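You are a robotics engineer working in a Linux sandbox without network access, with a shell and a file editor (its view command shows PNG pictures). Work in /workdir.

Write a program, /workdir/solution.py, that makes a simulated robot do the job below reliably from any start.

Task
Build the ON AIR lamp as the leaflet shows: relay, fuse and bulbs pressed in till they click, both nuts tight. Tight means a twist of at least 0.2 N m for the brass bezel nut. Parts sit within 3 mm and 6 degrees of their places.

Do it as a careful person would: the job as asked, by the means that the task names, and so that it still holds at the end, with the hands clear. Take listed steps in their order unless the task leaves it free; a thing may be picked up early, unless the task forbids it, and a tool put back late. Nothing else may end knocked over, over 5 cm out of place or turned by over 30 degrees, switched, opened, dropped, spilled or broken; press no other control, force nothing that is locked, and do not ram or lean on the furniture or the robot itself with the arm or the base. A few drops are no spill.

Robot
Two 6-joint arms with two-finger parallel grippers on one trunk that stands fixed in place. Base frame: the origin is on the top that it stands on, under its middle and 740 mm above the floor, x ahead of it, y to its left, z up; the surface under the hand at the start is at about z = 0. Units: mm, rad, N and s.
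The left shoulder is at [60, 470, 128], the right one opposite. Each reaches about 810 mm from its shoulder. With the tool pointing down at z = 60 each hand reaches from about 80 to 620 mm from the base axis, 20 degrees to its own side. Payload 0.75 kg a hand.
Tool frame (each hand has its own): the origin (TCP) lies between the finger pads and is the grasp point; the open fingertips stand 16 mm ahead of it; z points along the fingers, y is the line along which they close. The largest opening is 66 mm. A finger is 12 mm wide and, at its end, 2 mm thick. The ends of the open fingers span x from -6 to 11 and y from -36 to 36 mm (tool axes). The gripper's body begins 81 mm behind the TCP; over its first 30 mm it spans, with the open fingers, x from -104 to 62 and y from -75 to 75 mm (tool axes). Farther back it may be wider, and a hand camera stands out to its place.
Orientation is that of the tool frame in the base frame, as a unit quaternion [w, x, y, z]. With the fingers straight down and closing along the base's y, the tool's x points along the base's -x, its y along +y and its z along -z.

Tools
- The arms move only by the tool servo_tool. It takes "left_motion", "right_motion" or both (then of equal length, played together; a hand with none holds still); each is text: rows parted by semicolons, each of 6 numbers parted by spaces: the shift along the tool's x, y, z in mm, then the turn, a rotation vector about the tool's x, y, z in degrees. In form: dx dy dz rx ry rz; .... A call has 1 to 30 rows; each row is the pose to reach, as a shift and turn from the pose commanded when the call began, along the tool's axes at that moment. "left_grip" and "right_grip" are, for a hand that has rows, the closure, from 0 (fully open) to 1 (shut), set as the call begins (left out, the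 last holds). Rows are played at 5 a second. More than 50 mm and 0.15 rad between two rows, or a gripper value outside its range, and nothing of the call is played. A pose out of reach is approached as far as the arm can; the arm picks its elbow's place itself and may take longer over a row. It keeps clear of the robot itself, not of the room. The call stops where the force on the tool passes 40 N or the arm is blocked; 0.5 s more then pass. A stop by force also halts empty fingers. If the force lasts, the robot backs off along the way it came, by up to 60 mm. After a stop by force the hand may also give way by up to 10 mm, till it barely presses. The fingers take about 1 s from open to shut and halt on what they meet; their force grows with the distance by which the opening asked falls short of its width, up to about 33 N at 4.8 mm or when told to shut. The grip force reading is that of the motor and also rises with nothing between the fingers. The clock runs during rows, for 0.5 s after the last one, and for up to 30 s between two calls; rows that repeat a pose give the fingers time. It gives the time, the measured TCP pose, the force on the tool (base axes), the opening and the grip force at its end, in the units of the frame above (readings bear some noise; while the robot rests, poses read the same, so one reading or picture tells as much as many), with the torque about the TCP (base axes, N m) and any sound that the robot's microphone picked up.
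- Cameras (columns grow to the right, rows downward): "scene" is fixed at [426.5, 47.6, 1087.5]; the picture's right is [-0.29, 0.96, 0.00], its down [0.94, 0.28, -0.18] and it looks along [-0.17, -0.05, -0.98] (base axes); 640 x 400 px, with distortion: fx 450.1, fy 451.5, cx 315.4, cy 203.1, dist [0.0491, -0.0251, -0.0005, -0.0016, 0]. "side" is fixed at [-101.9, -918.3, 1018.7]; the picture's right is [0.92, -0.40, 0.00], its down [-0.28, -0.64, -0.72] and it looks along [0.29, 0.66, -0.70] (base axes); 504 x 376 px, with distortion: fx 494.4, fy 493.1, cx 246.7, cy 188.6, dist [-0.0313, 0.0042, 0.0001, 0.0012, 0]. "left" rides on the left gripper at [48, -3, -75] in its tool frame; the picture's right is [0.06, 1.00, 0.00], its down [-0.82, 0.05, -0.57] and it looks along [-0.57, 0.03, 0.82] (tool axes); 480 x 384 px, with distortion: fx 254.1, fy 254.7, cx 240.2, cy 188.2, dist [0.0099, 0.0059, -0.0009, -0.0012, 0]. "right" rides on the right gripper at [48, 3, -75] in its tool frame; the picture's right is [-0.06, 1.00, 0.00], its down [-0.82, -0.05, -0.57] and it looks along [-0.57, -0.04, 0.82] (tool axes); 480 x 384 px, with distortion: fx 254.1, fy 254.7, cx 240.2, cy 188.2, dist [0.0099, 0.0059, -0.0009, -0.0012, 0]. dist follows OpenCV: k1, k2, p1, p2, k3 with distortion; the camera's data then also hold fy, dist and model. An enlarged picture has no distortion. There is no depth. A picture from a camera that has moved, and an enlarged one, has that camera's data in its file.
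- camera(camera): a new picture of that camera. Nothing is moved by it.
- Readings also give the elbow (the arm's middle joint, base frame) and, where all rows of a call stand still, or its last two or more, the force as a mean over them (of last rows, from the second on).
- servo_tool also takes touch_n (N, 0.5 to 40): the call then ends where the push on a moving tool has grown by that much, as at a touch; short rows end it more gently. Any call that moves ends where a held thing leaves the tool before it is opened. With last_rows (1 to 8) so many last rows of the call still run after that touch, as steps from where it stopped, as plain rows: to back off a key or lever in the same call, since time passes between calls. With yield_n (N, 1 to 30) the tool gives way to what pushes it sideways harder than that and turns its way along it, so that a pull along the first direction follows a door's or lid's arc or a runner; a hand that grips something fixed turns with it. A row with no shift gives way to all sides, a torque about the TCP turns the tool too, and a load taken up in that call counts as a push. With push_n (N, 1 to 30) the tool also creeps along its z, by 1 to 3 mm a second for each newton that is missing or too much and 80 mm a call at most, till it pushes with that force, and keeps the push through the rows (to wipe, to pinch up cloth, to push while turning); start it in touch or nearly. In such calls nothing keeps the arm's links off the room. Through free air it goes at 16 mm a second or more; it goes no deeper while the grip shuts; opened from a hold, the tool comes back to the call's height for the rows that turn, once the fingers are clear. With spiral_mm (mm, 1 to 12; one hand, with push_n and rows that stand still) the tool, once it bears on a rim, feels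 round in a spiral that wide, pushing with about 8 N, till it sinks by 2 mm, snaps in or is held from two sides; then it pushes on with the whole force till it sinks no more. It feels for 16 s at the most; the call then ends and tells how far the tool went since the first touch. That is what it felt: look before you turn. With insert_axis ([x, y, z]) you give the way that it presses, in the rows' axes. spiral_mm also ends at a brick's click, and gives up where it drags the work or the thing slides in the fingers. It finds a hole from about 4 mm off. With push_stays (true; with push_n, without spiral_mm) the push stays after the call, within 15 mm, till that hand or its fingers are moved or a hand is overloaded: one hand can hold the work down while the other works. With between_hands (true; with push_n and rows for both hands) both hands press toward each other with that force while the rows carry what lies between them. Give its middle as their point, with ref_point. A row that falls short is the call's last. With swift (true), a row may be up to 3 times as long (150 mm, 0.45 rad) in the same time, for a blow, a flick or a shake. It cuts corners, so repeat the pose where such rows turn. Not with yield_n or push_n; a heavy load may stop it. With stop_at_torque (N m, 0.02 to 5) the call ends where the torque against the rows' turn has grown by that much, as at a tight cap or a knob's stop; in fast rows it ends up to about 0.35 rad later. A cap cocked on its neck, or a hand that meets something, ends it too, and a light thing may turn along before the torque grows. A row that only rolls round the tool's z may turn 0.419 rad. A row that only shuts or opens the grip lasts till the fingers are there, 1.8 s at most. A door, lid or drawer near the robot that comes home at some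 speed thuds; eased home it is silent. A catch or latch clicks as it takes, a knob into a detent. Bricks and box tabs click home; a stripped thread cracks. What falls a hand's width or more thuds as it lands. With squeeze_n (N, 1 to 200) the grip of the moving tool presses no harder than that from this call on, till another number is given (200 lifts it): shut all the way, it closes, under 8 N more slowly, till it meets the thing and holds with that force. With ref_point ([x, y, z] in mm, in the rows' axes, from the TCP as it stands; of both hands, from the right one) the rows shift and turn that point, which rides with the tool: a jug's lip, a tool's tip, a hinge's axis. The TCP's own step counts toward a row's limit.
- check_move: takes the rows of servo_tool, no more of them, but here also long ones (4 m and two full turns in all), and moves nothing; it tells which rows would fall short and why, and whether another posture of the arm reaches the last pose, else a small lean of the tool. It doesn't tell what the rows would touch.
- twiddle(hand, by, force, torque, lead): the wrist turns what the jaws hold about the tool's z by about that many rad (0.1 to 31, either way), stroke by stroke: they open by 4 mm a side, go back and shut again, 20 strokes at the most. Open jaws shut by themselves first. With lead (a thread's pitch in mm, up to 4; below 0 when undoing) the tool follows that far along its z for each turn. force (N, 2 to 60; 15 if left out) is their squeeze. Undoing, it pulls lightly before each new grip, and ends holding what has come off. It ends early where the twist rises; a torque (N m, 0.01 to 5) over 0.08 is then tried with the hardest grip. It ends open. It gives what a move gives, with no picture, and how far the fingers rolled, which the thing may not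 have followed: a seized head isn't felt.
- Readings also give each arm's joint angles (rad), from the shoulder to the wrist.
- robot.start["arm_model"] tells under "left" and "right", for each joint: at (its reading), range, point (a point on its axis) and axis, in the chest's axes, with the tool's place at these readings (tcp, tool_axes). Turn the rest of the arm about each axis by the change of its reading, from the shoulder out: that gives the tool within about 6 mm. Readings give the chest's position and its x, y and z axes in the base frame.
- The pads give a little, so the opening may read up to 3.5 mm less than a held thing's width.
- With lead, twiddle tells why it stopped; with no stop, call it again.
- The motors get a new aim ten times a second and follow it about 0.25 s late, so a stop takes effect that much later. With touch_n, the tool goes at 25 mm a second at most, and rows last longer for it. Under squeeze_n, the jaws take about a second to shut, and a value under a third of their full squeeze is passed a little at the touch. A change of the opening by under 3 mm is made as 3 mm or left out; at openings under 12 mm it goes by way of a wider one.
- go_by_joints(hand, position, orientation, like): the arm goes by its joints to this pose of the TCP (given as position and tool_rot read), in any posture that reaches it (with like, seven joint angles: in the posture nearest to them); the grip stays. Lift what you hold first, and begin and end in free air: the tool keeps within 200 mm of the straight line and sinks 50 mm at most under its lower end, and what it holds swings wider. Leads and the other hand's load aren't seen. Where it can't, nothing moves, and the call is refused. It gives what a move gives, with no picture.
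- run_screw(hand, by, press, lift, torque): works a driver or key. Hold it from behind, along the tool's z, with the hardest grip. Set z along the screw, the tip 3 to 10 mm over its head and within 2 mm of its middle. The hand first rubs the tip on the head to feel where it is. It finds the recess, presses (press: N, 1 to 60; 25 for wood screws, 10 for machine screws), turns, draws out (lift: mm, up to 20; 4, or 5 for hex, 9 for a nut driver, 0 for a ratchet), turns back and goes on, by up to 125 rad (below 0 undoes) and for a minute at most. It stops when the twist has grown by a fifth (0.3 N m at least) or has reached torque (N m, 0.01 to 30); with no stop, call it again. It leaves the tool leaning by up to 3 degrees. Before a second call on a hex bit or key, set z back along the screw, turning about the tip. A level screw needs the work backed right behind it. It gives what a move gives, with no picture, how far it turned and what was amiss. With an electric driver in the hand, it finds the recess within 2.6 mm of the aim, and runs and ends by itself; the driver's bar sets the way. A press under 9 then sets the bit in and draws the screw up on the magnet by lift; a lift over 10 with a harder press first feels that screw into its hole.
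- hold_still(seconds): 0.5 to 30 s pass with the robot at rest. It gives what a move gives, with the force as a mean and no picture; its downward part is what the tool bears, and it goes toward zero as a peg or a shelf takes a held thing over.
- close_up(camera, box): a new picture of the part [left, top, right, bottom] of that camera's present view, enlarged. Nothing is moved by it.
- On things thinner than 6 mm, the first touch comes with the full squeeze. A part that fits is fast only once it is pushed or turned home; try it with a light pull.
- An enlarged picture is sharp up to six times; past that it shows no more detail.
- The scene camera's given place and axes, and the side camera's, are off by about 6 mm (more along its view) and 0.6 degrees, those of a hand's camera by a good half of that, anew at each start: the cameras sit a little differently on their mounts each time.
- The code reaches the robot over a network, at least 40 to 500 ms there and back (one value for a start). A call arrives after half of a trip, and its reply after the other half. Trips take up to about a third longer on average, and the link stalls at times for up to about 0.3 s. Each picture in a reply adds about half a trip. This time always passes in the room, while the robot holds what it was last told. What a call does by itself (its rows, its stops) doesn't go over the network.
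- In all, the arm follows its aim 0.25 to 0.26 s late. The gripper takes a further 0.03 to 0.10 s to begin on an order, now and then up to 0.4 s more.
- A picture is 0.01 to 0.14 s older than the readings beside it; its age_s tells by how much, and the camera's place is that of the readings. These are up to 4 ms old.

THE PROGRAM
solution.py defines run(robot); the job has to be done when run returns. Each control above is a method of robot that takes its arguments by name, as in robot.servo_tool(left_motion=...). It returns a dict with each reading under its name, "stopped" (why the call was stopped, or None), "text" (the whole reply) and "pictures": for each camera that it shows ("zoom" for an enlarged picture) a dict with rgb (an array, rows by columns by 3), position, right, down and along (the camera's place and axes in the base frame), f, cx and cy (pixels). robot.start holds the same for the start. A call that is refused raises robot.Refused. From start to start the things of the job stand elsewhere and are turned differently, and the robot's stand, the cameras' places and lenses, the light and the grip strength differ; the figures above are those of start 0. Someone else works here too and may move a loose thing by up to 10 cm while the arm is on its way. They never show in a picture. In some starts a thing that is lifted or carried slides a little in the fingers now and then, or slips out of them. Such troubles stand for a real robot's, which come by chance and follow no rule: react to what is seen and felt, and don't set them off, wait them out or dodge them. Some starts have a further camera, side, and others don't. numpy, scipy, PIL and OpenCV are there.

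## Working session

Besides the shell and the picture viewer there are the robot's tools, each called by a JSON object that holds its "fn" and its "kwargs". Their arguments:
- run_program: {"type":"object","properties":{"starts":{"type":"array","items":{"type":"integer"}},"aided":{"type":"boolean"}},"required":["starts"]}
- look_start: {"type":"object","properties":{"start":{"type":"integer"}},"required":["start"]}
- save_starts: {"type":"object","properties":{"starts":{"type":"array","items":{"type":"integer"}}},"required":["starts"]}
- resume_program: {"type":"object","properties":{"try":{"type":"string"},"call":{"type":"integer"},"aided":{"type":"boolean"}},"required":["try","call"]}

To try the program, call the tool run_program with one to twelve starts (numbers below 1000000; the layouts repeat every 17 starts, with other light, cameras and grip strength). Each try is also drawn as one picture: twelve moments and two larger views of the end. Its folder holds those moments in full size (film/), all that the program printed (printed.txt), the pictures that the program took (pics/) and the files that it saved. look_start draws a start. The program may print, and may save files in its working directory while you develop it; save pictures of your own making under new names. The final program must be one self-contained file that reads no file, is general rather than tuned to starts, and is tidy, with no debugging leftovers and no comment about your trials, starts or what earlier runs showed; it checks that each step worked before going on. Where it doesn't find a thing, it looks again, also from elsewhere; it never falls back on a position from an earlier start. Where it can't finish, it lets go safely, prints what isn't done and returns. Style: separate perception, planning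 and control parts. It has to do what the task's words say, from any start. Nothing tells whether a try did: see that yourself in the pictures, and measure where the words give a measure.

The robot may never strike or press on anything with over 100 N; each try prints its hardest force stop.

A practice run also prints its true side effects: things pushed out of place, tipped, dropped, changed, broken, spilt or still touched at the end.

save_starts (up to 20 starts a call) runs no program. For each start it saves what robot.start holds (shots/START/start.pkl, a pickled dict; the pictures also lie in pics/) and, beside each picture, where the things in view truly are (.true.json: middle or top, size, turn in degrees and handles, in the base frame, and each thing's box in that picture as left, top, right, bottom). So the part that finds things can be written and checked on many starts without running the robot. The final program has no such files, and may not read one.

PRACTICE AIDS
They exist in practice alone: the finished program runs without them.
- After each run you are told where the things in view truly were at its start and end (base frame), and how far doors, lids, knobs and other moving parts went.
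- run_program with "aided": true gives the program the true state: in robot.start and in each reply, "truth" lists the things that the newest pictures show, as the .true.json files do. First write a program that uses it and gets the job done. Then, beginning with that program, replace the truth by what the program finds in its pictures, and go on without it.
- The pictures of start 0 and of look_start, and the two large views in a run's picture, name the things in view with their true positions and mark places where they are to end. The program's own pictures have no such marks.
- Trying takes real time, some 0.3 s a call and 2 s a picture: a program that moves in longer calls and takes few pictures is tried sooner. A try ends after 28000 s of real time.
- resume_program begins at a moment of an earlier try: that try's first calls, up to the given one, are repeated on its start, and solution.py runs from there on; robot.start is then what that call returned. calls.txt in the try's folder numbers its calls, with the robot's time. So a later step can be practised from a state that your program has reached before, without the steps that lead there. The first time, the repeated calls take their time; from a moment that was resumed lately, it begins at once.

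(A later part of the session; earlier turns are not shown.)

```bash
cd /workdir; cat src/j_job.py src/z_dev.py; cat dev/off.py dev/virt.py; ls runs/046_start20*/ | head -40
```

```text
# ======================================================================================
# The job.
# ======================================================================================

TRIES = 7
TROUBLES = (Setback, ValueError, IndexError, QhullError, cv2.error)  # All but the first: a fit that broke down.


class Job:
    """The leaflet's steps in their order; after a setback it looks again and goes on."""

    def __init__(self, robot):
        self.rig = Rig(robot)
        self.bench = Bench(self.rig)
        self.worker = Worker(self.bench)
        self.open_seats = [list(step) for step in STEPS]
        self.manners = {seat: [] for step in STEPS for seat in step}
        self.stale = True

    def attempt(self, action, *arguments):
        """Tells whether an action worked; if not, the hands are made free and the bench will be surveyed anew."""
        try:
            action(*arguments)
            return True
        except TROUBLES as trouble:
            print(f"Setback: {trouble}.")
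            if not isinstance(trouble, Setback): import traceback; print(traceback.format_exc())  # DEV
        self.stale = True
        for _ in range(3):
            try:
                self.worker.recover()
                break
            except TROUBLES as trouble:
                print(f"While freeing the hand: {trouble}.")
        return False

    def look_around(self):
        if self.stale:
            self.bench.survey()
            self.stale = False

    def prepare(self):
        for arm in self.rig.arms:
            self.rig.resume(arm)
        self.look_around()
        for arm in self.rig.arms:
            if not arm.calibration.proven:
                self.bench.calibrate(arm)

    def choose(self, seat, step):
        """The part for a seat. Like parts go to like seats in their order along the lamp."""
        self.look_around()
        for thing in self.bench.things:
            if thing.seat is seat:
                return thing
        if not self.bench.loose(seat):
            self.bench.survey()
        if not self.bench.loose(seat):
            self.bench.search(seat)
        parts = sorted(self.bench.loose(seat), key=lambda part: part.middle[1])
        if not parts:
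            raise Setback(f"no {seat} is in sight")
        rank = sum(other.kind is seat.kind and other.letter == seat.letter and other.T[1, 3] < seat.T[1, 3]
                   for other in step)
        return min(parts, key=lambda part: (not self.bench.stands_in(part, seat, 6), part.failures,
                                            abs(parts.index(part) - rank)))

    def fill(self, seat, step):
        part, self.rig.subject = self.choose(seat, step), seat
        print("SEAT", seat, seat.T[:2, 3], "t=%.0f" % self.rig.reply["time_s"])  # DEV
        if not part.seat:
            part.failures, part.tried = part.failures + 1, self.manners[seat]
            self.worker.bring(part, seat)
        if not part.seat:
            self.worker.insert(seat)
        self.worker.secure(part, seat)

    def complete(self, step):
        """Fills the seats of one step; tells whether all are filled."""
        failures = {seat: 0 for seat in step}
        while step:
            dev_checkpoint(self)  # DEV
            seat = min(step, key=lambda seat: failures[seat] // 2)
            if failures[seat] >= TRIES:
                return False
            if self.attempt(self.fill, seat, step):
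                step.remove(seat)
            else:
                failures[seat] += 1
        return True

    def withdraw(self):
        for arm in self.rig.arms:
            self.bench.park(arm)

    def run(self):
        if any(self.attempt(self.prepare) for _ in range(3)):
            all(self.complete(step) for step in self.open_seats)
        any(self.attempt(self.withdraw) for _ in range(3))
        missing = [str(seat) for step in self.open_seats for seat in step]
        print("Not done: " + ", ".join(missing) + "." if missing else "The lamp is built.")


def run(robot):
    Job(robot).run()
DEVSTATE = dict(n=0, save=True)  # DEV
def dev_note(*a):  # DEV
    print("     ", *[np.round(x, 2) if isinstance(x, (float, np.ndarray)) else x for x in a])  # DEV
def dev_things(bench):  # DEV
    print("   survey:", " ".join(f"{t.letter or t.kind.name[:2]}{t.middle[:2].round().astype(int)}".replace(" ", ",") for t in bench.things[1:] if not t.fitted))  # DEV
def dev_look(bench, arm, view, camera, fit):  # DEV
    e = difference(camera @ inverse(arm.calibration.seat()), arm.tool)  # DEV
    DEVSTATE["look"] = "cal %.1f/%.2f(%.2f,%d)" % (np.linalg.norm(e[:3]), np.linalg.norm(e[3:]), fit.support, fit.count)  # DEV
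    if len(arm.calibration.sightings) < 8: print("      ", DEVSTATE["look"], end="")  # DEV
def dev_plan(part, leg):  # DEV
    take, put, last = leg  # DEV
    print(f"   plan {part}: {take.arm.name} lean {take.hold.lean}{'B' if put.tool[2, 0] < 0 else 'A'} w{take.hold.width} gap {take.gap} G{to_vector(inverse(take.hold.G))[:3].round(1)} cost {take.cost:.1f}+{take.hold.cost:.1f}+{put.cost:.1f}", "" if last else f"stopover {put.T[:3, 3].round()}")  # DEV
def dev_fit(label, before, found, score, views, screens, axes=np.eye(4)):  # DEV
    d = axes[:3, :3].T @ (found.middle - before.middle); r = axes[:3, :3].T @ (np.degrees(np.cross(before.T[:3, 2], found.T[:3, 2])) if not found.kind.period else difference(found.T, before.T)[3:])  # DEV
    DEVSTATE["n"] += 1  # DEV
    print(f"      #{DEVSTATE['n']} {label} {found} score {score:.2f} moved {d.round(1)} {r.round(1)} {DEVSTATE.get('look')}".replace("  ", " "))  # DEV
    ims = []  # DEV
    if score > 0.72: return  # DEV
    import pickle, copy; vs = [copy.copy(v) for v in views]  # DEV
    for v in vs: v.tone = None; v._maps = {}; v.screens = [(t.shape.corners, t.T) for t in v.screens]  # DEV
    pickle.dump((label, found.kind.name, found.letter, before.T, found.T, vs, axes), open(f"fit{DEVSTATE['n']:03d}.pkl", "wb"))  # DEV
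    for v in views:  # DEV
        big = found.kind not in PARTS; k = 1.2 if big else 3  # DEV
        im = cv2.resize(v.rgb, None, fx=k, fy=k, interpolation=cv2.INTER_CUBIC)[:, :, ::-1].copy()  # DEV
        for u, w in (Trace(*entries(v, v.T, [found], v.screens + screens)[0], spacing=3).pixels + 0.5) * k - 0.5:  # DEV
            cv2.circle(im, (int(round(u * 16)), int(round(w * 16))), 12, (255, 0, 255), -1, cv2.LINE_AA, 4)  # DEV
        if not big:  # DEV
            u, w = np.clip(v.project(found.middle)[0], 0, v.size).astype(int) * k  # DEV
            im = cv2.copyMakeBorder(im, 240, 240, 240, 240, 0)[w:w + 480, u:u + 480]  # DEV
        ims.append(im)  # DEV
    for j, im in enumerate(ims): cv2.imwrite(f"fit{DEVSTATE['n']:03d}{'abcd'[j]}.jpg", im)  # DEV
def dev_checkpoint(job):  # DEV
    n = getattr(job.rig.robot, "n", None)  # DEV
    if isinstance(n, int):  # DEV
        import pickle  # DEV
        pickle.dump(dict(n=n, arms=job.rig.arms, gains=job.rig.gains, clicked=[sum(STEPS, []).index(s) for s in job.rig.clicked if s], scene=job.bench.scene, stale=job.stale, arm=job.worker.arm and job.worker.arm.name, misses=job.bench.misses, heaps=[h.corners[0] for h in job.bench.heaps], alarms=job.bench.alarms, things=[(t.kind.name, t.T, t.letter, t.fitted, t.failures, t.seat and sum(STEPS, []).index(t.seat)) for t in job.bench.things], seats=[[STEPS[k].index(s) for s in step] for k, step in enumerate(job.open_seats)]), open(f"ck{n:04d}.pkl", "wb"))  # DEV
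        print("ck", n, end=" ")  # DEV
from harness import *
class Fake:
    start=None; Refused=Exception
def load(path): return restore(Fake(),path)
"""whole-job planning with perfect sight and motion, on shuffled layouts"""
from off import *
import core, io, types, traceback
G=core.__dict__
for n in ('dev_note','dev_fit','dev_checkpoint','dev_things','dev_look'): G[n]=lambda *a,**k:None
LOG=[]; SETTLES.append((0,0))
G['dev_plan']=lambda part,leg: LOG.append(f"{part}:{leg[0].arm.name[0]}{leg[0].hold.lean}{'' if leg[2] else '>'}")
FIT=types.SimpleNamespace(count=100,support=1.0)
G['fit_thing']=lambda t,*a,**k:(t.at(t.T.copy()),FIT)
G['judge']=lambda *a:1.0
G['measure_loose']=lambda p,*a:(p.at(p.T.copy()),1.0)
G['measure_held']=lambda p,*a:(p,1.0)
G['measure_seated']=lambda p,*a:(p,1.0)
G['measure_frame']=lambda p,*a:(p,FIT)
def call(s,tool,**k): return {'stopped':None}
def play(s,arm,aims,grip=None,**o):
    aims=list(aims); arm.aim=aims[-1]
    if grip is not None: arm.width=max(grip,s.block if grip==0 else 0)
def follow(s,arm,path,free=True,**o):
    if o.get('grip') is not None: arm.width=o['grip']
    arm.q=arm.aim=np.array(path[-1])
    assert (arm.q>arm.chain.limits[:,0]-0.01).all() and (arm.q<arm.chain.limits[:,1]+0.01).all(),('limit',np.degrees(arm.q).round())
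def settle(s,arm,goal,*a,**k): arm.q=arm.aim=arm.joints(goal); return 0.0
Rig.call=call; Rig.play=play; Rig.follow=follow; Rig.settle=settle; Rig.resume=lambda s,a:None; Rig.block=0
Bench.look=lambda s,arm,grasp=None,learn=True: types.SimpleNamespace(T=arm.calibration.camera(arm.q),screens=[])
Bench.watch_things=lambda *a,**k:None
Bench.survey=lambda s:[s.park(a) for a in s.rig.arms]
Bench.search=lambda s,seat:None
_take=Worker.take
def take(s,part,tk,put,views):
    s.rig.block=tk.hold.width
    try: _take(s,part,tk,put,views)
    finally: s.rig.block=0
Worker.take=take
def drive(s,tool,seat):
    s.dip(tool,seat.entry,3.5); s.rig.glide(s.arm,tool); s.rig.clicked.add(seat); return True
Worker.drive=drive
def lower(s,tool,seat):
    s.dip(tool,seat.entry,3.5); s.rig.glide(s.arm,along(UP,THREAD if seat.kind is NUT else 0,tool))
Worker.lower=lower
_secure=Worker.secure
def secure(s,part,seat):
    if seat.kind in PINS+(LENS,) and R.random()<0.3:
        s.stand_over(part, apply(part.T, (0, 0, part.kind.height)), (2.5, 0, FINGERTIP), 0); s.rise()
    _secure(s,part,seat)
Worker.secure=secure
def screw(s,nut,seat):
    level=s.bench.place_of(seat)[2,3]
    tool=s.stand_over(nut, np.r_[nut.T[:2, 3], level + NUT_TIPS], (0, 0, FINGERTIP), NUT_OPENING)
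    s.rig.glide(s.arm,tool); s.arm.q=s.arm.q.copy(); s.arm.q[5]=R.uniform(-2.8,2.8); s.rise()
Worker.screw=screw
def shuffle(b,part):
    others=[t for t in b.things if t is not part]; room=Room([(t.shape,t.T) for t in others]+[(LEAFLET,np.eye(4))]+[(h,np.eye(4)) for h in b.heaps])
    for _ in range(200):
        a=R.uniform(0,2*np.pi); d=R.uniform(20,100); mid=part.middle+d*np.array([np.cos(a),np.sin(a),0])
        if not(-130<mid[0]<290 and abs(mid[1])<470): continue
        rest,h,_=part.kind.rests[0] if R.random()<0.75 else part.kind.rests[R.integers(len(part.kind.rests))]
        yaw=R.uniform(0,360) if part.kind in PARTS else heading(part.T[:3,0])+R.uniform(-8,8)
        T=shift(mid[0],mid[1],ground(mid)+h+0.05)@turn(z=yaw)@rest@shift(z=-part.kind.middle)
        if GROUND.clearance(part.shape,T,2)>-0.6 and room.clearance(part.shape,shift(z=0.3)@T,3)>GAP and all(np.linalg.norm((mid-a.shoulder)[:2])>150 for a in b.rig.arms):
            part.T=T; LOG.append(f"~{part}{mid[:2].round()}"); return
GAP=float(os.environ.get('GAP',1))
BASES=[sorted(glob.glob(d+'/ck*.pkl'))[0][len('/workdir/runs/'):] for d in sorted(glob.glob('/workdir/runs/0[3-9]*')) if glob.glob(d+'/ck00[6-8]*.pkl')]
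def one(seed,verbose=False):
    global R; R=np.random.default_rng(seed); LOG.clear()
    for _ in range(99):
        base=BASES[R.integers(len(BASES))]
        try: job=load(base)
        except Exception: continue
        b=job.bench
        if len(b.things)==18 and not any(t.seat for t in b.things): break
    for t in b.things[4:]:
        if R.random()<0.3: shuffle(b,t)
    if R.random()<0.25: shuffle(b,b.things[2+R.integers(2)])
    for a in job.rig.arms: a.aim=a.q
    out=io.StringIO(); t0=time.time()
    fill=job.fill
    def f(seat,step):
        if R.random()<0.1: b.move_lamp(shift(*R.normal((-2,0),3))@turn(z=R.normal(0,0.7)))
        fill(seat,step)
    job.fill=f
    with contextlib.redirect_stdout(sys.stdout if verbose else out):
        try: job.run()
        except Exception: print('Setback: CRASH',traceback.format_exc()[-600:])
    lines=[l for l in out.getvalue().split('\n') if l.startswith(('Setback','While','Not done'))]
    short=[f"{l[9:] if l[0]=='S' else l}x{len(list(g))}" for l,g in itertools.groupby(lines)]
    print(seed,base[:14],'%.0fs'%(time.time()-t0),sum('>' in l for l in LOG),'stopovers',' | '.join(short),flush=True)
    return job
if __name__=='__main__':
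    for s in range(int(sys.argv[1]),int(sys.argv[2])): one(s)
runs/046_start2006/:
calls.txt
ck0068.pkl
ck0146.pkl
ck0217.pkl
ck0273.pkl
ck0318.pkl
ck0385.pkl
ck0426.pkl
ck0498.pkl
ck0541.pkl
ck0582.pkl
ck0624.pkl
ck0671.pkl
ck0711.pkl
ck0749.pkl
ck0794.pkl
ck0928.pkl
film
film.png
fit011.pkl
fit011a.jpg
fit014.pkl
fit014a.jpg
fit015.pkl
fit015a.jpg
fit016.pkl
fit016a.jpg
fit025.pkl
fit025a.jpg
fit072.pkl
fit072a.jpg
fit078.pkl
fit078a.jpg
fit084.pkl
fit084a.jpg
pics
printed.txt
solution.py
```

```bash
cd /workdir; cat src/c_kit.py src/a_geom.py
```

```text
# ======================================================================================
# The kit. The world frame lies on the table under the middle of the lamp's base: x points
# away from the reader of the letters, y along the lamp toward the O, z up.
# ======================================================================================

MAT_TOP, BASE_TOP, STUD_TOP, HOLDER_TOP = 10.0, 26.0, 92.0, 24.0
MAT_CENTRE, MAT_HALF, MAT_COLOUR = (85.0, 0.0), (160.0, 400.0), (0.8, 1.0, 0.85)
STUDS = (158.0, -158.0)
CELLS = (120.0, 72.0, 24.0, -24.0, -72.0, -120.0)
LETTER_CELLS = {"O": 120.0, "N": 72.0, "A": -24.0, "I": -72.0, "R": -120.0}
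RELAY_SOCKET, FUSE_SOCKET = (12.0, 24.0), (-14.0, 24.0)
HOLDERS = [(185.0, side * y) for side in (1, -1) for y in (260.0, 310.0, 360.0)]
RELAY_HOLDER = (120.0, 235.0)
RAILS = ((203.0, 96.0), (203.0, -96.0))
LEAFLET = Shape().solid([(x, y, z) for y in (-218, 218) for x, z in ((257, 0), (407, 262), (430, 0))])
FLOOR = Shape().block((-400, 500), (-900, 900), (-50, 0)).block(
    *[(c - h, c + h) for c, h in zip(MAT_CENTRE, MAT_HALF)], (-10, MAT_TOP))


def make_board():
    """The mat with its holders and rails."""
    board = Shape().mark(rectangle(*MAT_HALF, MAT_TOP, MAT_CENTRE))
    for centre in HOLDERS:
        board.box(17, 17, MAT_TOP, HOLDER_TOP, centre).mark(ring(5.6, HOLDER_TOP, centre))
    board.box(17, 17, MAT_TOP, HOLDER_TOP, RELAY_HOLDER)
    for centre in RAILS:
        board.solid(np.vstack([rectangle(35, 4, z, centre) for z in (MAT_TOP, MAT_TOP + 8)]))
    return board


def make_base():
    base = Shape().box(40, 175, MAT_TOP, BASE_TOP)
    for y in LETTER_CELLS.values():
        base.mark(ring(8.1, BASE_TOP + 0.1, (0, y))).mark(ring(4.95, BASE_TOP + 0.1, (0, y)))
    base.mark(ring(4.5, BASE_TOP, FUSE_SOCKET)).mark(rectangle(5.2, 7.2, BASE_TOP, RELAY_SOCKET))
    for y in STUDS:
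        base.lathe([(2.8, BASE_TOP), (2.9, STUD_TOP - 1), (2.0, STUD_TOP)], (0, y), sides=12)
    return base


def make_grid():
    grid = Shape().box(29, 146, 0, 40)
    for y in CELLS:
        grid.mark(rectangle(25, 22, 40, (0, y)))
    for y in STUDS:
        grid.box(14, 12, 0, 43, (0, y)).mark(ring(3.65, 43, (0, y)))
    return grid


def make_bezel():
    bezel = Shape().box(29, 172, 0, 8)
    for y in LETTER_CELLS.values():
        bezel.mark(rectangle(22.4, 20.4, 8, (0, y)))
    for y in STUDS:
        bezel.mark(ring(3.7, 8, (0, y)))
    return bezel


# The letters as strokes through (up, right) points on the lens's face.
STROKES = {
    "O": [[(13, -3.9), (13, 3.9), (7.8, 9.1), (-7.8, 9.1), (-13, 3.9), (-13, -3.9), (-7.8, -9.1), (7.8, -9.1),
           (13, -3.9)]],
    "N": [[(-13, -9.1), (13, -9.1), (-13, 9.1), (13, 9.1)]],
    "A": [[(-12.6, -10.2), (13, 0), (-12.6, 10.2)], [(-4.7, -6), (-4.7, 6)]],
    "I": [[(13, 0), (-13, 0)]],
    "R": [[(-13, -7.7), (13, -7.7), (13, 3.9), (9.1, 8.6), (3.4, 8.6), (-0.4, 3.9), (-0.4, -7.7)],
          [(-0.4, 1.5), (-13, 9.1)]]}
FACE_SCALE, FACE_HALF = 10, 17
FLANGE_BOTTOM, FLANGE_TOP, LENS_TOP, LETTER_TOP = 6.5, 9.4, 20.5, 22.0


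def letter_mask(letter):
    """The letter as a picture; rows run along the lens's x, columns along its y."""
    mask = np.zeros((2 * FACE_HALF * FACE_SCALE + 1,) * 2, np.uint8)
    for stroke in STROKES[letter]:
        points = np.array(stroke, float) * (1, -1)
            along = unit(b - a)
            across = 2.35 * along[::-1] * (1, -1)
            a, b = a - 2.1 * along, b + 2.1 * along
            corners = (np.array([a + across, b + across, b - across, a - across]) + FACE_HALF) * FACE_SCALE
            cv2.fillConvexPoly(mask, np.round(corners[:, ::-1]).astype(np.int32), 1)
    return mask


def make_lens(letter=None):
    lens = Shape().box(24.3, 20.7, 0, FLANGE_BOTTOM).box(27.4, 23.4, FLANGE_BOTTOM, FLANGE_TOP)
    lens.box(20.8, 18.6, FLANGE_TOP, LENS_TOP)
    if letter:
        for contour in cv2.findContours(letter_mask(letter), cv2.RETR_LIST, cv2.CHAIN_APPROX_NONE)[0]:
            outline = cv2.approxPolyDP(contour, 5, True)[:, 0, ::-1] / FACE_SCALE - FACE_HALF
            lens.mark(np.c_[outline, np.full(len(outline), LETTER_TOP)])
    return lens


def make_bulb():
    bulb = Shape().lathe([(4.6, 0), (4.6, 8)]).lathe([(7, 8), (7, 16)])
    return bulb.lathe([(7, 16), (9.05, 21.1), (9.05, 31), (7.3, 35.5), (3.6, 38.1), (0.5, 38.7)])


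def make_fuse():
    return Shape().lathe([(3.5, 0), (4.25, 0.8), (4.25, 8.7)]).lathe([(7.05, 8.7), (7.05, 27.7), (6, 28.8)])


def make_relay():
    return Shape().rounded(4.7, 6.9, 0, 10, 0.8).rounded(8.5, 11, 9, 35, 1.2)


def make_nut():
    return Shape().lathe([(6.3, 0), (6.3, 4)]).lathe([(12.6, 4), (12.6, 13)]).mark(ring(3.25, 13))


class Kind:
    """A kind of part. Its frame lies at the end that goes in first, with z up when it is fitted."""

    def __init__(self, name, shape, count, middle, colours=(), rests=(), period=360.0):
        """middle is the height of its body's middle; rests are (turn, that middle's height, odds) as it may lie."""
        self.name, self.shape, self.count, self.middle = name, shape, count, middle
        self.colours, self.rests, self.period = colours, rests, period
        self.height = max(corners[:, 2].max() for corners in shape.corners)


BOARD = Kind("board", make_board(), 1, 20.0)
BASE = Kind("base", make_base(), 1, 20.0, period=180.0)
GRID = Kind("grid", make_grid(), 1, 20.0, (), [(turn(), 20, 1)], 180.0)
BEZEL = Kind("bezel", make_bezel(), 1, 4.0, (), [(turn(), 4, 1)])
BULB = Kind("bulb", make_bulb(), 5, 26.5, ("white",), [(turn(y=90), 9, 1), (turn(), 28, 0.85)], 0.0)
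FUSE = Kind("fuse", make_fuse(), 1, 19.0, ("orange",),
            [(turn(y=90), 7, 1), (turn(), 19, 0.85), (turn(y=180), 10, 0.85)], 0.0)
RELAY = Kind("relay", make_relay(), 1, 22.0, ("blue",),
             [(turn(y=90), 8.5, 1), (turn(x=90), 11, 1), (turn(), 22, 0.85), (turn(y=180), 13, 0.9)], 180.0)
NUT = Kind("nut", make_nut(), 2, 8.5, ("brass", "white"),
           [(turn(), 8.5, 1), (turn(y=180), 4.5, 0.95), (turn(y=90), 12.6, 0.9), (turn(y=40), 8, 0.85)], 0.0)
LENS = Kind("lens", make_lens(), 5, 15.0, ("red",), [(turn(), 15, 1)], 180.0)
LETTERED = {letter: make_lens(letter) for letter in STROKES}
LETTER_MASKS = {letter: letter_mask(letter) for letter in STROKES}
PINS, PARTS, FRAMES = (RELAY, FUSE, BULB), (LENS, RELAY, FUSE, NUT, BULB), (BASE, GRID, BEZEL)


class Seat:
    """Where a part belongs: a pose on the base or, for a lens, on the grid.

    The part begins to enter at the height entry over that pose, and it stays there by itself from the height safe.
    """

    def __init__(self, kind, place, entry, safe, letter=None):
        self.kind, self.T, self.entry, self.safe, self.letter = kind, shift(*place), entry, safe, letter
        self.carrier = GRID if kind is LENS else BASE

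    def __str__(self):
        return f"{self.kind.name} {self.letter}" if self.letter else self.kind.name


# The leaflet's steps. Within one the order is free; inner places come first, as they are harder to reach.
STEPS = [[Seat(RELAY, (*RELAY_SOCKET, BASE_TOP - 9), 9, 6), Seat(FUSE, (*FUSE_SOCKET, BASE_TOP - 8.7), 8.7, 5)],
         [Seat(BULB, (0, LETTER_CELLS[letter], BASE_TOP - 8), 8, 4.5) for letter in "ANIOR"],
         [Seat(GRID, (0, 0, BASE_TOP), STUD_TOP - BASE_TOP, 4)],
         [Seat(LENS, (0, LETTER_CELLS[letter], 40 - FLANGE_BOTTOM), FLANGE_BOTTOM, 4, letter) for letter in "ANIOR"],
         [Seat(BEZEL, (0, 0, BASE_TOP + 43), STUD_TOP - BASE_TOP - 43, 4)],
         [Seat(NUT, (0, y, BASE_TOP + 51), STUD_TOP - BASE_TOP - 51, 10) for y in STUDS]]
THREAD = 6.0  # A nut slides down its stud to this height over its seat.


def ground(point, things=()):
    """The height of the table, the mat or the highest of these frames under a point."""
    z = MAT_TOP if (np.abs(np.asarray(point[:2]) - MAT_CENTRE) < MAT_HALF).all() else 0.0
    for thing in things:
        corner = thing.shape.corners[0].max(0)
        if thing.kind in FRAMES and (np.abs(apply(inverse(thing.T), point)[:2]) < corner[:2]).all():
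            z = max(z, thing.T[2, 3] + corner[2])
    return z
"""Builds the ON AIR lamp: relay and fuse, bulbs, grid, letter lenses, bezel, and the two nuts.

Perception fits the kit's shapes to the edges in the pictures, both to find the parts and to learn where
the soft arms truly are. Planning chooses holds and free ways. Control moves the arms and does the steps;
each step is checked by sight, sound or feel, and after a setback the bench is looked over anew.
"""
import contextlib
import functools
import itertools

import cv2
import numpy as np
from scipy.optimize import linprog
from scipy.spatial import ConvexHull, QhullError
from scipy.spatial.transform import Rotation

# ======================================================================================
# Geometry: poses are 4 x 4 matrices, lengths in mm, angles in degrees unless noted.
# ======================================================================================

UP = np.array([0.0, 0.0, 1.0])


def unit(v):
    return v / np.maximum(np.linalg.norm(v, axis=-1, keepdims=True), 1e-12)


def pose(position=(0, 0, 0), rotation=None):
    T = np.eye(4)
    T[:3, 3] = position
    if rotation is not None:
        T[:3, :3] = rotation
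    return T


def shift(x=0.0, y=0.0, z=0.0):
    return pose((x, y, z))


def turn(x=0.0, y=0.0, z=0.0):
    """The pose that turns by a rotation vector."""
    return pose(rotation=Rotation.from_rotvec([x, y, z], degrees=True).as_matrix())


def from_vector(v):
    """Three shifts and a rotation vector as a pose."""
    return shift(*v[:3]) @ turn(*v[3:6])


def to_vector(T):
    return np.r_[T[:3, 3], Rotation.from_matrix(T[:3, :3]).as_rotvec(degrees=True)]


def inverse(T):
    return pose(-T[:3, :3].T @ T[:3, 3], T[:3, :3].T)


def apply(T, points):
    return np.asarray(points, float) @ T[:3, :3].T + T[:3, 3]


def moved(T, v):
    """T shifted and turned about its own origin by a six-vector in the outer axes."""
    return pose(T[:3, 3] + v[:3], turn(*v[3:6])[:3, :3] @ T[:3, :3])


def difference(goal, T):
    """The six-vector with which moved() takes T to goal."""
    return np.r_[goal[:3, 3] - T[:3, 3], to_vector(goal @ inverse(T))[3:]]


def frame(position, z_axis, y_hint):
    """The pose with this z axis whose y axis is nearest to the hint."""
    z = unit(np.asarray(z_axis, float))
    x = unit(np.cross(y_hint, z))
    return pose(position, np.stack([x, np.cross(z, x), z], 1))


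def angle_between(a, b):
    return float(np.degrees(np.arccos(np.clip(unit(a) @ unit(b), -1, 1))))


def heading(v):
    return float(np.degrees(np.arctan2(v[1], v[0])))


def level(T):
    """A pose without its height and its tilt."""
    return shift(*T[:2, 3]) @ turn(z=heading(T[:3, 0]))


def ring(radius, z, centre=(0, 0), sides=24):
    a = np.arange(sides) * 2 * np.pi / sides
    return np.stack([centre[0] + radius * np.cos(a), centre[1] + radius * np.sin(a), np.full(sides, z)], 1)


def rectangle(half_x, half_y, z, centre=(0, 0)):
    return np.array([[centre[0] + i * half_x, centre[1] + j * half_y, z]
                     for i, j in ((1, 1), (-1, 1), (-1, -1), (1, -1))], float)


SHARP, SMOOTH, INNER = 0, 1, 2  # An edge shows always, only on the outline, or only within it.


class Shape:
    """A rigid thing as convex solids and the edges that a camera can see on them."""

    def __init__(self):
        self.corners, self.planes, self._edges = [], [], []

    def solid(self, corners):
        corners = np.asarray(corners, float)
        self.corners.append(corners)
        self.planes.append(np.unique(ConvexHull(corners).equations.round(6), axis=0))
        return self

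    def edge(self, a, b, normal_1, normal_2, style=SHARP):
        """An edge between two faces."""
        self._edges.append(np.r_[a, b, normal_1, normal_2, style])
        return self

    def mark(self, outline, normal=UP):
        """A closed line on a face: the rim of a hole, or a print."""
        for a, b in zip(outline, np.roll(outline, -1, 0)):
            self.edge(a, b, normal, normal)
        return self

    def stack(self, outlines, upright=SHARP, ends=SHARP):
        """A convex solid through level outlines, listed from the bottom up."""
        self.solid(np.vstack(outlines))
        following = [np.roll(o, -1, 0) for o in outlines]
        sides = [unit(np.cross(following[k] - outlines[k], outlines[k + 1] - outlines[k]))
                 for k in range(len(outlines) - 1)]
        faces = [np.tile(-UP, (len(outlines[0]), 1))] + sides + [np.tile(UP, (len(outlines[0]), 1))]
        for k, outline in enumerate(outlines):
            for i, corner in enumerate(outline):
                self.edge(corner, following[k][i], faces[k][i], faces[k + 1][i], SMOOTH if 0 < k < len(sides) else ends)
                if k < len(sides):
                    self.edge(corner, outlines[k + 1][i], sides[k][i - 1], sides[k][i], upright)
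        return self

    def rounded(self, half_x, half_y, z0, z1, radius):
        """A box with rounded edges."""
        def outline(z, r):
            corners = rectangle(half_x - radius, half_y - radius, z)
            return np.vstack([corner + np.roll(ring(r, 0, sides=8), -2 * k, 0)[:3] for k, corner in enumerate(corners)])
        steps = ((0, 0.05), (0.3, 0.7), (1, 1))
        self.stack([outline(z0 + radius * rise, radius * share) for rise, share in steps]
                   + [outline(z1 - radius * rise, radius * share) for rise, share in steps[::-1]], SMOOTH, SMOOTH)
        inset = 0.28 * radius
        for edge in Shape().box(half_x - inset, half_y - inset, z0 + inset, z1 - inset).edges:
            step = radius * unit(edge[3:6] - edge[:3])
            self.edge(edge[:3] + step, edge[3:6] - step, edge[6:9], edge[9:12], INNER)
        return self

    def box(self, half_x, half_y, z0, z1, centre=(0, 0)):
        return self.stack([rectangle(half_x, half_y, z, centre) for z in (z0, z1)])

    def lathe(self, profile, centre=(0, 0), sides=24):
        """A solid of revolution through (radius, z) pairs."""
        return self.stack([ring(r, z, centre, sides) for r, z in profile], SMOOTH)

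    def block(self, xs, ys, zs):
        """A solid without visible edges, between these bounds."""
        return self.solid(list(itertools.product(xs, ys, zs)))

    def edges(self):
        return np.array(self._edges)

    def cloud(self):
        """Points along the creases of the solids, for collision tests."""
        points = []
        for corners in self.corners:
            hull = ConvexHull(corners)
            points.append(corners[hull.vertices])
            for face, others in enumerate(hull.neighbors):
                for k, other in enumerate(others):
                    if face < other and hull.equations[face, :3] @ hull.equations[other, :3] < 0.9:
                        a, b = corners[np.delete(hull.simplices[face], k)]
                        count = int(min(np.linalg.norm(b - a) / 3, 10 + np.linalg.norm(b - a) / 12))
                        points.append(np.linspace(a, b, count + 2)[1:-1])
        return np.vstack(points)

    def hides(self, eye, points):
        """Which points lie behind this shape, seen from the eye (all in its own frame)."""
        hidden = np.zeros(len(points), bool)
        rays = points - eye
        end = 1 - 0.4 / np.maximum(np.linalg.norm(rays, axis=1), 1e-6)
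        for planes in self.planes:
            start = planes[:, :3] @ eye + planes[:, 3] + 0.03
            slope = rays @ planes[:, :3].T
            slope[np.abs(slope) < 1e-9] = 1e-9
            t = -start / slope
            enter = np.where(slope < 0, t, 0).max(1)
            hidden |= enter < np.minimum(np.where(slope > 0, t, 1).min(1), end)
        return hidden

    def clearance(self, points):
        """Lower bound of each point's distance from this shape; negative inside."""
        return np.min([(points @ p[:, :3].T + p[:, 3]).max(1) for p in self.planes], axis=0)
```

```bash
cd /workdir; cat src/h_bench.py src/e_arm.py
```

```text
# ======================================================================================
# Perception, part 3: keeping track of the things on the bench.
# ======================================================================================

AREA = np.array([[-160, -520], [320, 520]])
# Where each hand's camera looks to learn the arm: x, y toward its own side, distance, turn and lean.
SURVEY_LOOKS = ((40, 110, 230, 0, 0), (150, 260, 230, -70, 0), (20, 100, 190, 80, 0), (0, 40, 190, 20, -35),
                (160, 280, 210, 30, -20), (100, 60, 210, -100, 10), (10, 110, 180, -30, 25), (0, 120, 170, 160, 0))

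SEARCH_SPOTS = [(x, side * y) for side in (1, -1) for y in (380, 220, 60) for x in (190, 40, -110)]


class Bench:
    """What the program knows of the things, and the looks by which it learns it."""

    def __init__(self, rig):
        self.rig, self.scene, self.heaps, self.misses, self.alarms = rig, None, [], [], []
        self.looks, self.spots = SURVEY_LOOKS, itertools.cycle(SEARCH_SPOTS)
        self.things = [Thing(BOARD, np.eye(4)), Thing(BASE, np.eye(4)), Thing(GRID, shift(110, 0, MAT_TOP)),
                       Thing(BEZEL, shift(RAILS[0][0], 0, MAT_TOP + 8))]

    def loose(self, seat):
        """The known parts that would suit a seat."""
        return [thing for thing in self.things
                if thing.kind is seat.kind and thing.letter == seat.letter and not thing.seat]

    def others(self, part):
        return [thing for thing in self.things if thing is not part]

    def carrier(self, seat):
        return next(thing for thing in self.things if thing.kind is seat.carrier)

    def place_of(self, seat):
        return self.carrier(seat).T @ seat.T

    def stands_in(self, part, seat, slack=0.0):
        """Whether a bulb, the fuse or the relay stands in this socket, be it home or not."""
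        off = (part.T - self.place_of(seat))[:3, 3]
        return seat.kind in PINS and angle_between(part.T[:3, 2], UP) < 10 + 2 * slack \
            and np.linalg.norm(off[:2]) < 2.5 + slack and off[2] < seat.entry - 1 + slack

    def space(self, without=None):
        return Space(self.rig.arms, self.others(without), self.heaps)

    def travel(self, arm, q, grasp=None):
        """Takes the arm to these joint angles on a free way."""
        way = self.space(grasp and grasp.part).way(arm, q, grasp and grasp.held)
        if way is None:
            raise Setback("there is no free way for the arm")
        self.rig.swing(arm, way)

    def open_hand(self, arm):
        """Opens the fingers as far as there is room, to clear the camera's view."""
        space = self.space()
        for width in np.arange(WIDEST, arm.width + 3, -8):
            if space.free(arm.tool, mitten(width), 3):
                return self.rig.grip(arm, width)

    def park(self, arm):
        """Takes the arm to its own side, out of the fixed camera's view and the other arm's way."""
        q = arm.chain.solve(shift(260, 560 * arm.side, 220) @ DOWN)
        if np.abs(q - arm.q).max() > 0.05:
            if self.scene is None:
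                self.rig.swing(arm, [q])
            else:
                self.travel(arm, q)

    def employ(self, arm):
        for other in self.rig.arms:
            if other is not arm:
                self.park(other)

    def survey(self):
        """Finds the lamp, and every part that is not fitted yet, with the fixed camera."""
        for arm in self.rig.arms:
            self.park(arm)
        whole = View(self.rig.picture("scene"), self.scene)
        if self.scene is None:
            whole.T = inverse(find_board(whole, self.things)) @ whole.given
        points = [(x, y, 15) for x in range(*AREA[:, 0], 30) for y in range(*AREA[:, 1], 30)]
        tiles = [View(self.rig.picture("scene", box), whole.T) for box in tile_boxes(whole, np.array(points), 3)]
        if self.scene is None:
            self.place_cameras(whole, tiles)
        plan = Plan(tiles, *AREA)
        for view in tiles:
            view.level = plan.level
        self.heaps = find_heaps(whole)
        self.follow_frames(tiles)
        self.things = [thing for thing in self.things if thing.seat or thing.kind not in PARTS
                       or still_there(thing, tiles, near(self.things[:4], thing.middle))]
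        self.things += find_parts(plan, self.things, self.unlikely)
        dev_things(self)  # DEV

    def unlikely(self, point):
        """Whether a place lies on a heap, or close looks have twice found nothing there."""
        return sum(np.linalg.norm((point - miss)[:2]) < 10 for miss in self.misses) > 1 \
            or any(heap.clearance(np.array([[*point[:2], 40]]))[0] < -18 for heap in self.heaps)

    def place_cameras(self, whole, tiles):
        """Ties the fixed camera, and through it the robot, to the board."""
        pivot = (90, 0, 20)
        camera, _ = fit_camera(tiles, whole.T, self.things, (), [10, 10, 10, 1, 1, 1], (12, 8, 5, 4), pivot)
        camera, fit = fit_camera(tiles, camera, self.things[:2], self.things[2:], [5, 5, 5, 0.5, 0.5, 0.5], (4, 3, 2),
                                 pivot)
        if fit.support < 0.5:
            raise Setback("the lamp's base is not in sight")
        self.scene = camera
        for view in tiles + [whole]:
            view.T = camera
        base = camera @ inverse(whole.given)
        for arm in self.rig.arms:
            arm.calibration.base = level(base)

    def follow_frames(self, tiles):
        """Finds the lamp by its topmost frame, and the frames that are still loose."""
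        frames = self.things[1:4]
        top = [thing for thing in frames if thing.fitted][-1]
        for thing in [top] + [thing for thing in frames if not thing.fitted]:
            screens = [other for other in self.others(thing) if other.kind is LENS and other.fitted
                       or other.kind not in PARTS and not (other.fitted and thing.fitted)]
            found, support = find_frame(thing, tiles, screens)
            motion = found.T @ inverse(thing.T)
            dev_note("frame", thing, support, to_vector(inverse(thing.T) @ found.T))  # DEV
            if thing is not top:
                thing.T = found.T
            elif support > 0.6 and top.displacement(level(motion)) > 3:
                self.move_lamp(level(motion))

    def move_lamp(self, motion):
        if self.things[1].displacement(motion) > 2.4: dev_note("LAMP MOVED", to_vector(motion))  # DEV
        for thing in self.things:
            if thing.fitted or thing.seat:
                thing.T = motion @ thing.T

    def search(self, seat):
        """Looks over the table with the hands' cameras, on from where the last search ended, for a seat's part."""
        for _ in SEARCH_SPOTS:
            point = np.array([*next(self.spots), MAT_TOP])
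            arm = self.rig.arms[0 if point[1] > 0 else 1]
            self.employ(arm)
            way = self.space().way_to_view(arm, point, 270, view_cost(arm, [], 0, 45))
            if way:
                self.rig.swing(arm, way)
                self.open_hand(arm)
                plan = Plan([self.look(arm)], point[:2] - 170, point[:2] + 170)
                self.things += find_parts(plan, self.things, self.unlikely)
            if self.loose(seat):
                return
        self.misses = []

    def look(self, arm, grasp=None, learn=True):
        """A view from the hand's camera. What it shows of the board and the base refines the arm's calibration."""
        self.rig.call("hold_still", seconds=0.5)
        calibration = arm.calibration
        view = View(self.rig.picture(arm.name), calibration.camera(arm.q))
        riding = [Thing(fingers(round(arm.width), 1.5), np.eye(4))] + ([grasp.held] if grasp else [])
        doubt = calibration.doubt(arm.q)
        marks = self.things[:4 if doubt[1] > 0.4 else 2]

        def screens(camera):
            tool = camera @ inverse(calibration.seat())
            return [thing.at(tool @ thing.T) for thing in riding] + [
                thing for thing in self.others(grasp and grasp.part) if thing not in marks]
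        DEVSTATE["look"] = ""  # DEV
        if learn:
            if calibration.proven:
                self.watch_lamp(view, screens(view.T))
            camera, fit = locate_hand_camera(view, doubt, marks, screens)
            dev_look(self, arm, view, camera, fit)  # DEV
            if fit.support > 0.7 and fit.count > 60:
                calibration.add(arm.q, camera, 4 * fit.covariance)
        view.T = calibration.camera(arm.q)
        view.screens = [riding[0].at(arm.tool)]
        return view

    def watch_things(self, view, part, held=()):
        """Raises a setback, once for each place, where a view shows that a loose thing other than this part moved."""
        for thing in near(self.others(part)[1:], view.T[:3, 3], 260):
            if not (thing.fitted or thing.seat or any(np.linalg.norm(thing.middle - at) < 8 for at in self.alarms)):
                screens = view.screens + list(held) + [other for other in self.others(part)[1:] if other is not thing]
                if has_left(thing, view, screens):
                    self.alarms.append(thing.middle)
                    raise Setback(f"the {thing} has been moved")

    def move_by_stud(self, seat, point):
        """The lamp was drawn by a nut's stud to this point; it turned about the other stud."""
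        here, other = self.place_of(seat)[:3, 3], apply(self.things[1].T, -seat.T[:3, 3])
        self.move_lamp(shift(*point[:2]) @ turn(z=heading(point - other) - heading(here - other)) @ shift(*-here[:2]))

    def watch_lamp(self, view, screens):
        """The lamp stands loose on the mat; follows it where a view shows clearly that it has slid."""
        base = self.things[1]
        shown = apply(base.T, Trace(*entries(view, view.T, [base], screens)[0]).points)
        if len(shown) < 40:
            return

        def motion_to(thing):
            motion = level(thing.T) @ inverse(level(base.T))
            return motion, np.linalg.norm(apply(motion, shown) - shown, axis=1).mean()
        found, fit = measure_frame(base, view, screens, False)
        if fit.count > 80 and fit.support < 0.9:
            found, fit = measure_frame(base, view, screens, True)
        if motion_to(found)[1] > 1.0:
            found, fit = fit_thing(found, [view], screens, (1.5, 1.5, 1.5, 0.3, 0.3, 0.5))
        motion, slide = motion_to(found)
        certain = 4 * np.sqrt(fit.covariance[0, 0] + fit.covariance[1, 1] + 9 * fit.covariance[5, 5])
        if fit.count > 80 and fit.support > 0.75 and slide > 1.5 and base.displacement(motion) > max(2.5, certain):
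            self.move_lamp(motion)

    def calibrate(self, arm):
        """Learns where the arm truly is, from views of the board in different postures."""
        arm.calibration.forget()
        for x, y, distance, yaw, lean in self.looks:
            seat = arm.calibration.seat()
            camera = turn(z=yaw * arm.side) @ turn(y=lean) @ DOWN @ pose(rotation=seat[:3, :3])
            tool = shift(*((x, y * arm.side, 20) - distance * camera[:3, 2])) @ camera @ inverse(seat)
            tool[2, 3] = max(tool[2, 3], 130)
            q, _ = posture(arm, tool)
            if q is not None:
                self.rig.swing(arm, [q])
                self.look(arm)
        self.park(arm)
        arm.calibration.proven = arm.calibration.agreeing() >= 5
        dev_note("agreeing", arm.calibration.agreeing())  # DEV
        if not arm.calibration.proven:
            self.looks = self.looks[2:] + self.looks[:2]
            raise Setback(f"the {arm.name} hand's camera does not find the board")

    def view_of(self, arm, part, earlier, slant=0, leeway=45):
        """A view of a part from close by, from another direction than the earlier views."""
        way = self.space().way_to_view(arm, part.middle, 165 if part.kind in PARTS else 230,
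                                       view_cost(arm, earlier, slant, leeway))
        if way is None:
            raise OutOfView(f"the {part} cannot be looked at")
        self.rig.swing(arm, way)
        self.open_hand(arm)
        view = self.look(arm)
        self.watch_things(view, part)
        return view

    def examine(self, arm, part):
        """Measures where a loose part lies, from two sides; gives the views."""
        views, screens = [], near(self.others(part), part.middle, 70 if part.kind in PARTS else 250)
        for _ in range(2):
            views.append(self.view_of(arm, part, views))
        found, score = measure_loose(part, views, screens)
        if 0.15 < score < 0.6:
            third = self.view_of(arm, part, views)
            for pair in [[view, third] for view in views]:
                found, score, views = max((found, score, views), (*measure_loose(part, pair, screens), pair),
                                          key=lambda option: option[1])
        dev_fit("examine", part, found, score, views, screens)  # DEV
        if score < 0.55:
            if part.kind in PARTS:
                self.misses.append(part.middle)
                self.things.remove(part)
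            raise Setback(f"the {part} is not where it was seen")
        part.T = found.T
        return views

    def in_hand(self, grasp, learn=True):
        """Measures anew how a part sits in the fingers; gives the view."""
        arm = grasp.arm
        view = self.look(arm, grasp, learn)
        if arm.width < 0.5 * grasp.hold.width:
            raise Setback(f"the {grasp.part} has slipped out of the fingers")
        found, score = measure_held(grasp.placed, arm.tool, view, grasp.touched)
        dev_fit("in hand", grasp.placed, found, score, [view], [], arm.tool)  # DEV
        if score < 0.4:
            raise Setback(f"the {grasp.part} is not in the fingers as it was taken")
        grasp.held = found.at(inverse(arm.tool) @ found.T)
        return view

    def on_stud(self, arm, nut, seat):
        """Measures where a nut stands between the open fingers; the lamp has come along with it."""
        view, screens = self.look(arm, learn=False), near(self.others(nut)[2:], nut.middle)
        options = [fit_thing(nut, [view], screens, (reach, reach, 0.5, 0.3, 0.3, 0.3), reach > 2)
                   for reach in (1.5, 4.0)]
        found, fit = max(options, key=lambda option: option[1].support + 0.05 * (option is options[0]))
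        dev_fit("on stud", nut, found, judge(found, fit, view, screens), [view], screens)  # DEV
        if judge(found, fit, view, screens) < 0.45:
            raise Setback("the nut is not between the fingers")
        self.move_by_stud(seat, found.T[:3, 3])
        nut.T = shift(*found.T[:3, 3])

    def sight_seat(self, seat, view, part):
        """Where one view shows a seat to be; the part is in the picture as given."""
        carrier = self.carrier(seat)
        screens = [part] + [thing for thing in self.things if thing.fitted and thing is not carrier]
        found, fit = measure_frame(carrier, view, screens, False)
        if fit.count > 40 and fit.support < 0.75:
            found, fit = measure_frame(carrier, view, screens, True)
            if fit.support < 0.45:
                raise Setback("the lamp is not where it was")
        goal = level(found.T @ inverse(carrier.T)) @ self.place_of(seat)
        dev_note("seat", goal[:2, 3] - self.place_of(seat)[:2, 3], fit.support, fit.count)  # DEV
        return goal

    def inspect(self, arm, part, seat):
        """How high a part that was let go stands over its seat, by slanting views."""
        views = []
        for _ in range(2):
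            views.append(self.view_of(arm, part, views, 45, 15))
            goal = self.sight_seat(seat, views[-1], part)
            expected = part.at(nearest_alike(part, goal, part.T))
            screens = near(self.others(part), part.middle, 70 if part.kind in PARTS else 250)
            found, score = measure_seated(expected, views, screens, seat.entry)
            dev_fit("inspect", expected, found, score, views, screens)  # DEV
            if score > 0.6:
                break
        if score < 0.45:
            part.seat = None
            raise Setback(f"the {part} is not in its seat")
        part.T = found.T
        base = part.shape.corners[0]
        return float((apply(found.T, base) - apply(expected.T, base))[:, 2].max())




# ======================================================================================
# Control, part 1: kinematics and calibration of one arm.
# ======================================================================================

JOINTS = [0, 1, 3, 4, 5, 6]


def about_y(a):
    c, s = np.cos(a), np.sin(a)
    return np.array([[c, 0, s], [0, 1, 0], [-s, 0, c]])


def about_z(a):
    c, s = np.cos(a), np.sin(a)
    return np.array([[c, -s, 0], [s, c, 0], [0, 0, 1]])


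class Chain:
    """The nominal arm in the robot's base frame; joint angles are in radians."""

    def __init__(self, model, chest):
        points, at = np.array(model["point"])[JOINTS], np.array(model["at"])[JOINTS]
        self.shoulder = points[1] + chest
        self.sense = np.sign(model["axis"][0][2])
        self.limits = np.array(model["range"])[JOINTS]
        upper = points[2] - points[1]
        self.lengths = [np.linalg.norm(v) for v in (upper, points[4] - points[2], model["tcp"] - points[4])]
        self.crank = np.arctan2(upper @ about_z(self.sense * at[0])[:, 0], upper[2]) - at[1]

    def links(self, q):
        """The tool's pose, a point on each joint's axis, and the axes."""
        plane = about_z(self.sense * q[0])
        forearm = plane @ about_y(q[1] + q[2])
        rolled = forearm @ about_z(self.sense * q[3])
        tool = rolled @ about_y(q[4]) @ about_z(self.sense * q[5])
        elbow = self.shoulder + self.lengths[0] * (plane @ about_y(q[1] + self.crank))[:, 2]
        wrist = elbow + self.lengths[1] * forearm[:, 2]
        axes = [self.sense * UP, plane[:, 1], plane[:, 1], self.sense * forearm[:, 2], rolled[:, 1],
                self.sense * tool[:, 2]]
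        points = [self.shoulder, self.shoulder, elbow, wrist, wrist, wrist]
        return pose(wrist + self.lengths[2] * tool[:, 2], tool), np.array(points), np.array(axes)

    def forward(self, q):
        return self.links(q)[0]

    def jacobian(self, q):
        tool, points, axes = self.links(q)
        return np.vstack([np.cross(axes, tool[:3, 3] - points).T, axes.T])

    def solve(self, T):
        """Joint angles, with the elbow up and the wrist bent down, or None if T is too far."""
        reach = T[:3, 3] - self.lengths[2] * T[:3, 2] - self.shoulder
        a, b, c = self.lengths[0], self.lengths[1], np.linalg.norm(reach)
        if not abs(a - b) + 1 < c < a + b - 0.1:
            return None
        swing, slope = np.arctan2(reach[1], reach[0]), np.arccos(reach[2] / c)
        upper = slope - np.arccos((a * a + c * c - b * b) / (2 * a * c))
        fore = slope + np.arccos((b * b + c * c - a * a) / (2 * b * c))
        rest = (about_z(swing) @ about_y(fore)).T @ T[:3, :3]
        return np.array([self.sense * swing, upper - self.crank, fore - upper + self.crank,
                         self.sense * np.arctan2(rest[1, 2], rest[0, 2]), np.arccos(np.clip(rest[2, 2], -1, 1)),
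                         self.sense * np.arctan2(rest[2, 1], -rest[2, 0])])

    def weight_torques(self, q):
        """Rough torque (N m) of the arm's own weight on each joint."""
        tool, points, axes = self.links(q)
        middles = ((points[1] + points[2]) / 2, (points[2] + points[3]) / 2, (points[3] + tool[:3, 3]) / 2)
        torques = np.zeros(6)
        for middle, kilograms, last in zip(middles, (0.8, 1.0, 0.7), (2, 3, 5)):
            lever = middle - points[:last]
            torques[:last] += kilograms * 9.81e-3 * (lever[:, 0] * axes[:last, 1] - lever[:, 1] * axes[:last, 0])
        return torques


class Calibration:
    """Where the hand and its camera truly are in the world, given the joint readings.

    Unknowns: the place of the arm's foot (6), the joints' zero offsets (6), their give under the
    arm's weight (6) and the seat of the camera on the hand (6).
    """

    SPREAD = np.r_[15, 15, 8, 0.5, 0.5, 1.0, 1.0, 0.7, 1.0, 2.5, 2.0, 4.0,
                   0.01, 0.1, 0.2, 0.3, 0.3, 0.01, 4, 4, 4, 0.4, 0.4, 0.4]

    def __init__(self, chain, base, mount):
        self.chain, self.base, self.mount = chain, base, mount
        self.forget()

    def forget(self):
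        self.x, self.covariance = np.zeros(24), np.diag(self.SPREAD ** 2)
        self.sightings, self.slopes, self.proven = [], [], False

    def foot(self, x):
        return self.base @ shift(300, 0, 0) @ from_vector(x[:6]) @ shift(-300, 0, 0)

    def slack(self, q, x):
        return np.radians(x[6:12] + x[12:18] * self.chain.weight_torques(q))

    def seat(self, x=None):
        """The camera's pose in the tool frame."""
        return moved(self.mount, (self.x if x is None else x)[18:])

    def tool(self, q, x=None):
        x = self.x if x is None else x
        return self.foot(x) @ self.chain.forward(q + self.slack(q, x))

    def camera(self, q, x=None):
        return self.tool(q, x) @ self.seat(x)

    def joints(self, T):
        """The readings at which the tool truly has this world pose, or None."""
        q = self.chain.solve(inverse(self.foot(self.x)) @ T)
        return None if q is None else q - self.slack(q - np.radians(self.x[6:12]), self.x)

    def camera_slope(self, q, x):
        T = self.camera(q, x)
        return np.stack([difference(self.camera(q, x + d), T) for d in np.eye(24) * 0.01], 1) / 0.01

    def doubt(self, q):
        """Spread of the camera's place (mm) and of its turn (degrees) at these readings."""
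        J = self.camera_slope(q, self.x)
        variance = np.diag(J @ self.covariance @ J.T)
        return np.sqrt(variance[:3].max()), np.sqrt(variance[3:].max())

    def add(self, q, T, covariance):
        """Takes in one camera pose that was measured in the world."""
        floor = np.diag(np.r_[np.full(3, 0.15), np.full(3, 0.04)] ** 2)
        self.sightings.append((q, T, np.linalg.inv(covariance + floor)))
        self.update()

    def agreeing(self):
        """How many of the sightings the calibration explains."""
        errors = [difference(T, self.camera(q)) for q, T, _ in self.sightings]
        return sum(np.linalg.norm(error[:3]) < 5 and np.linalg.norm(error[3:]) < 1.2 for error in errors)

    def update(self):
        kept = self.slopes if len(self.slopes) > 4 else []
        self.slopes = kept + [self.camera_slope(q, self.x) for q, _, _ in self.sightings[len(kept):]]
        for tolerance in (1e4, 100.0, 15.0, 15.0):
            matrix = np.diag(self.SPREAD ** -2.0)
            vector = -matrix @ self.x
            for J, (q, T, information) in zip(self.slopes, self.sightings):
                error = difference(T, self.camera(q))
                weighted = J.T @ information / (1 + error @ information @ error / tolerance)
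                matrix, vector = matrix + weighted @ J, vector + weighted @ error
            self.covariance = np.linalg.inv(matrix)
            self.x = self.x + self.covariance @ vector
```

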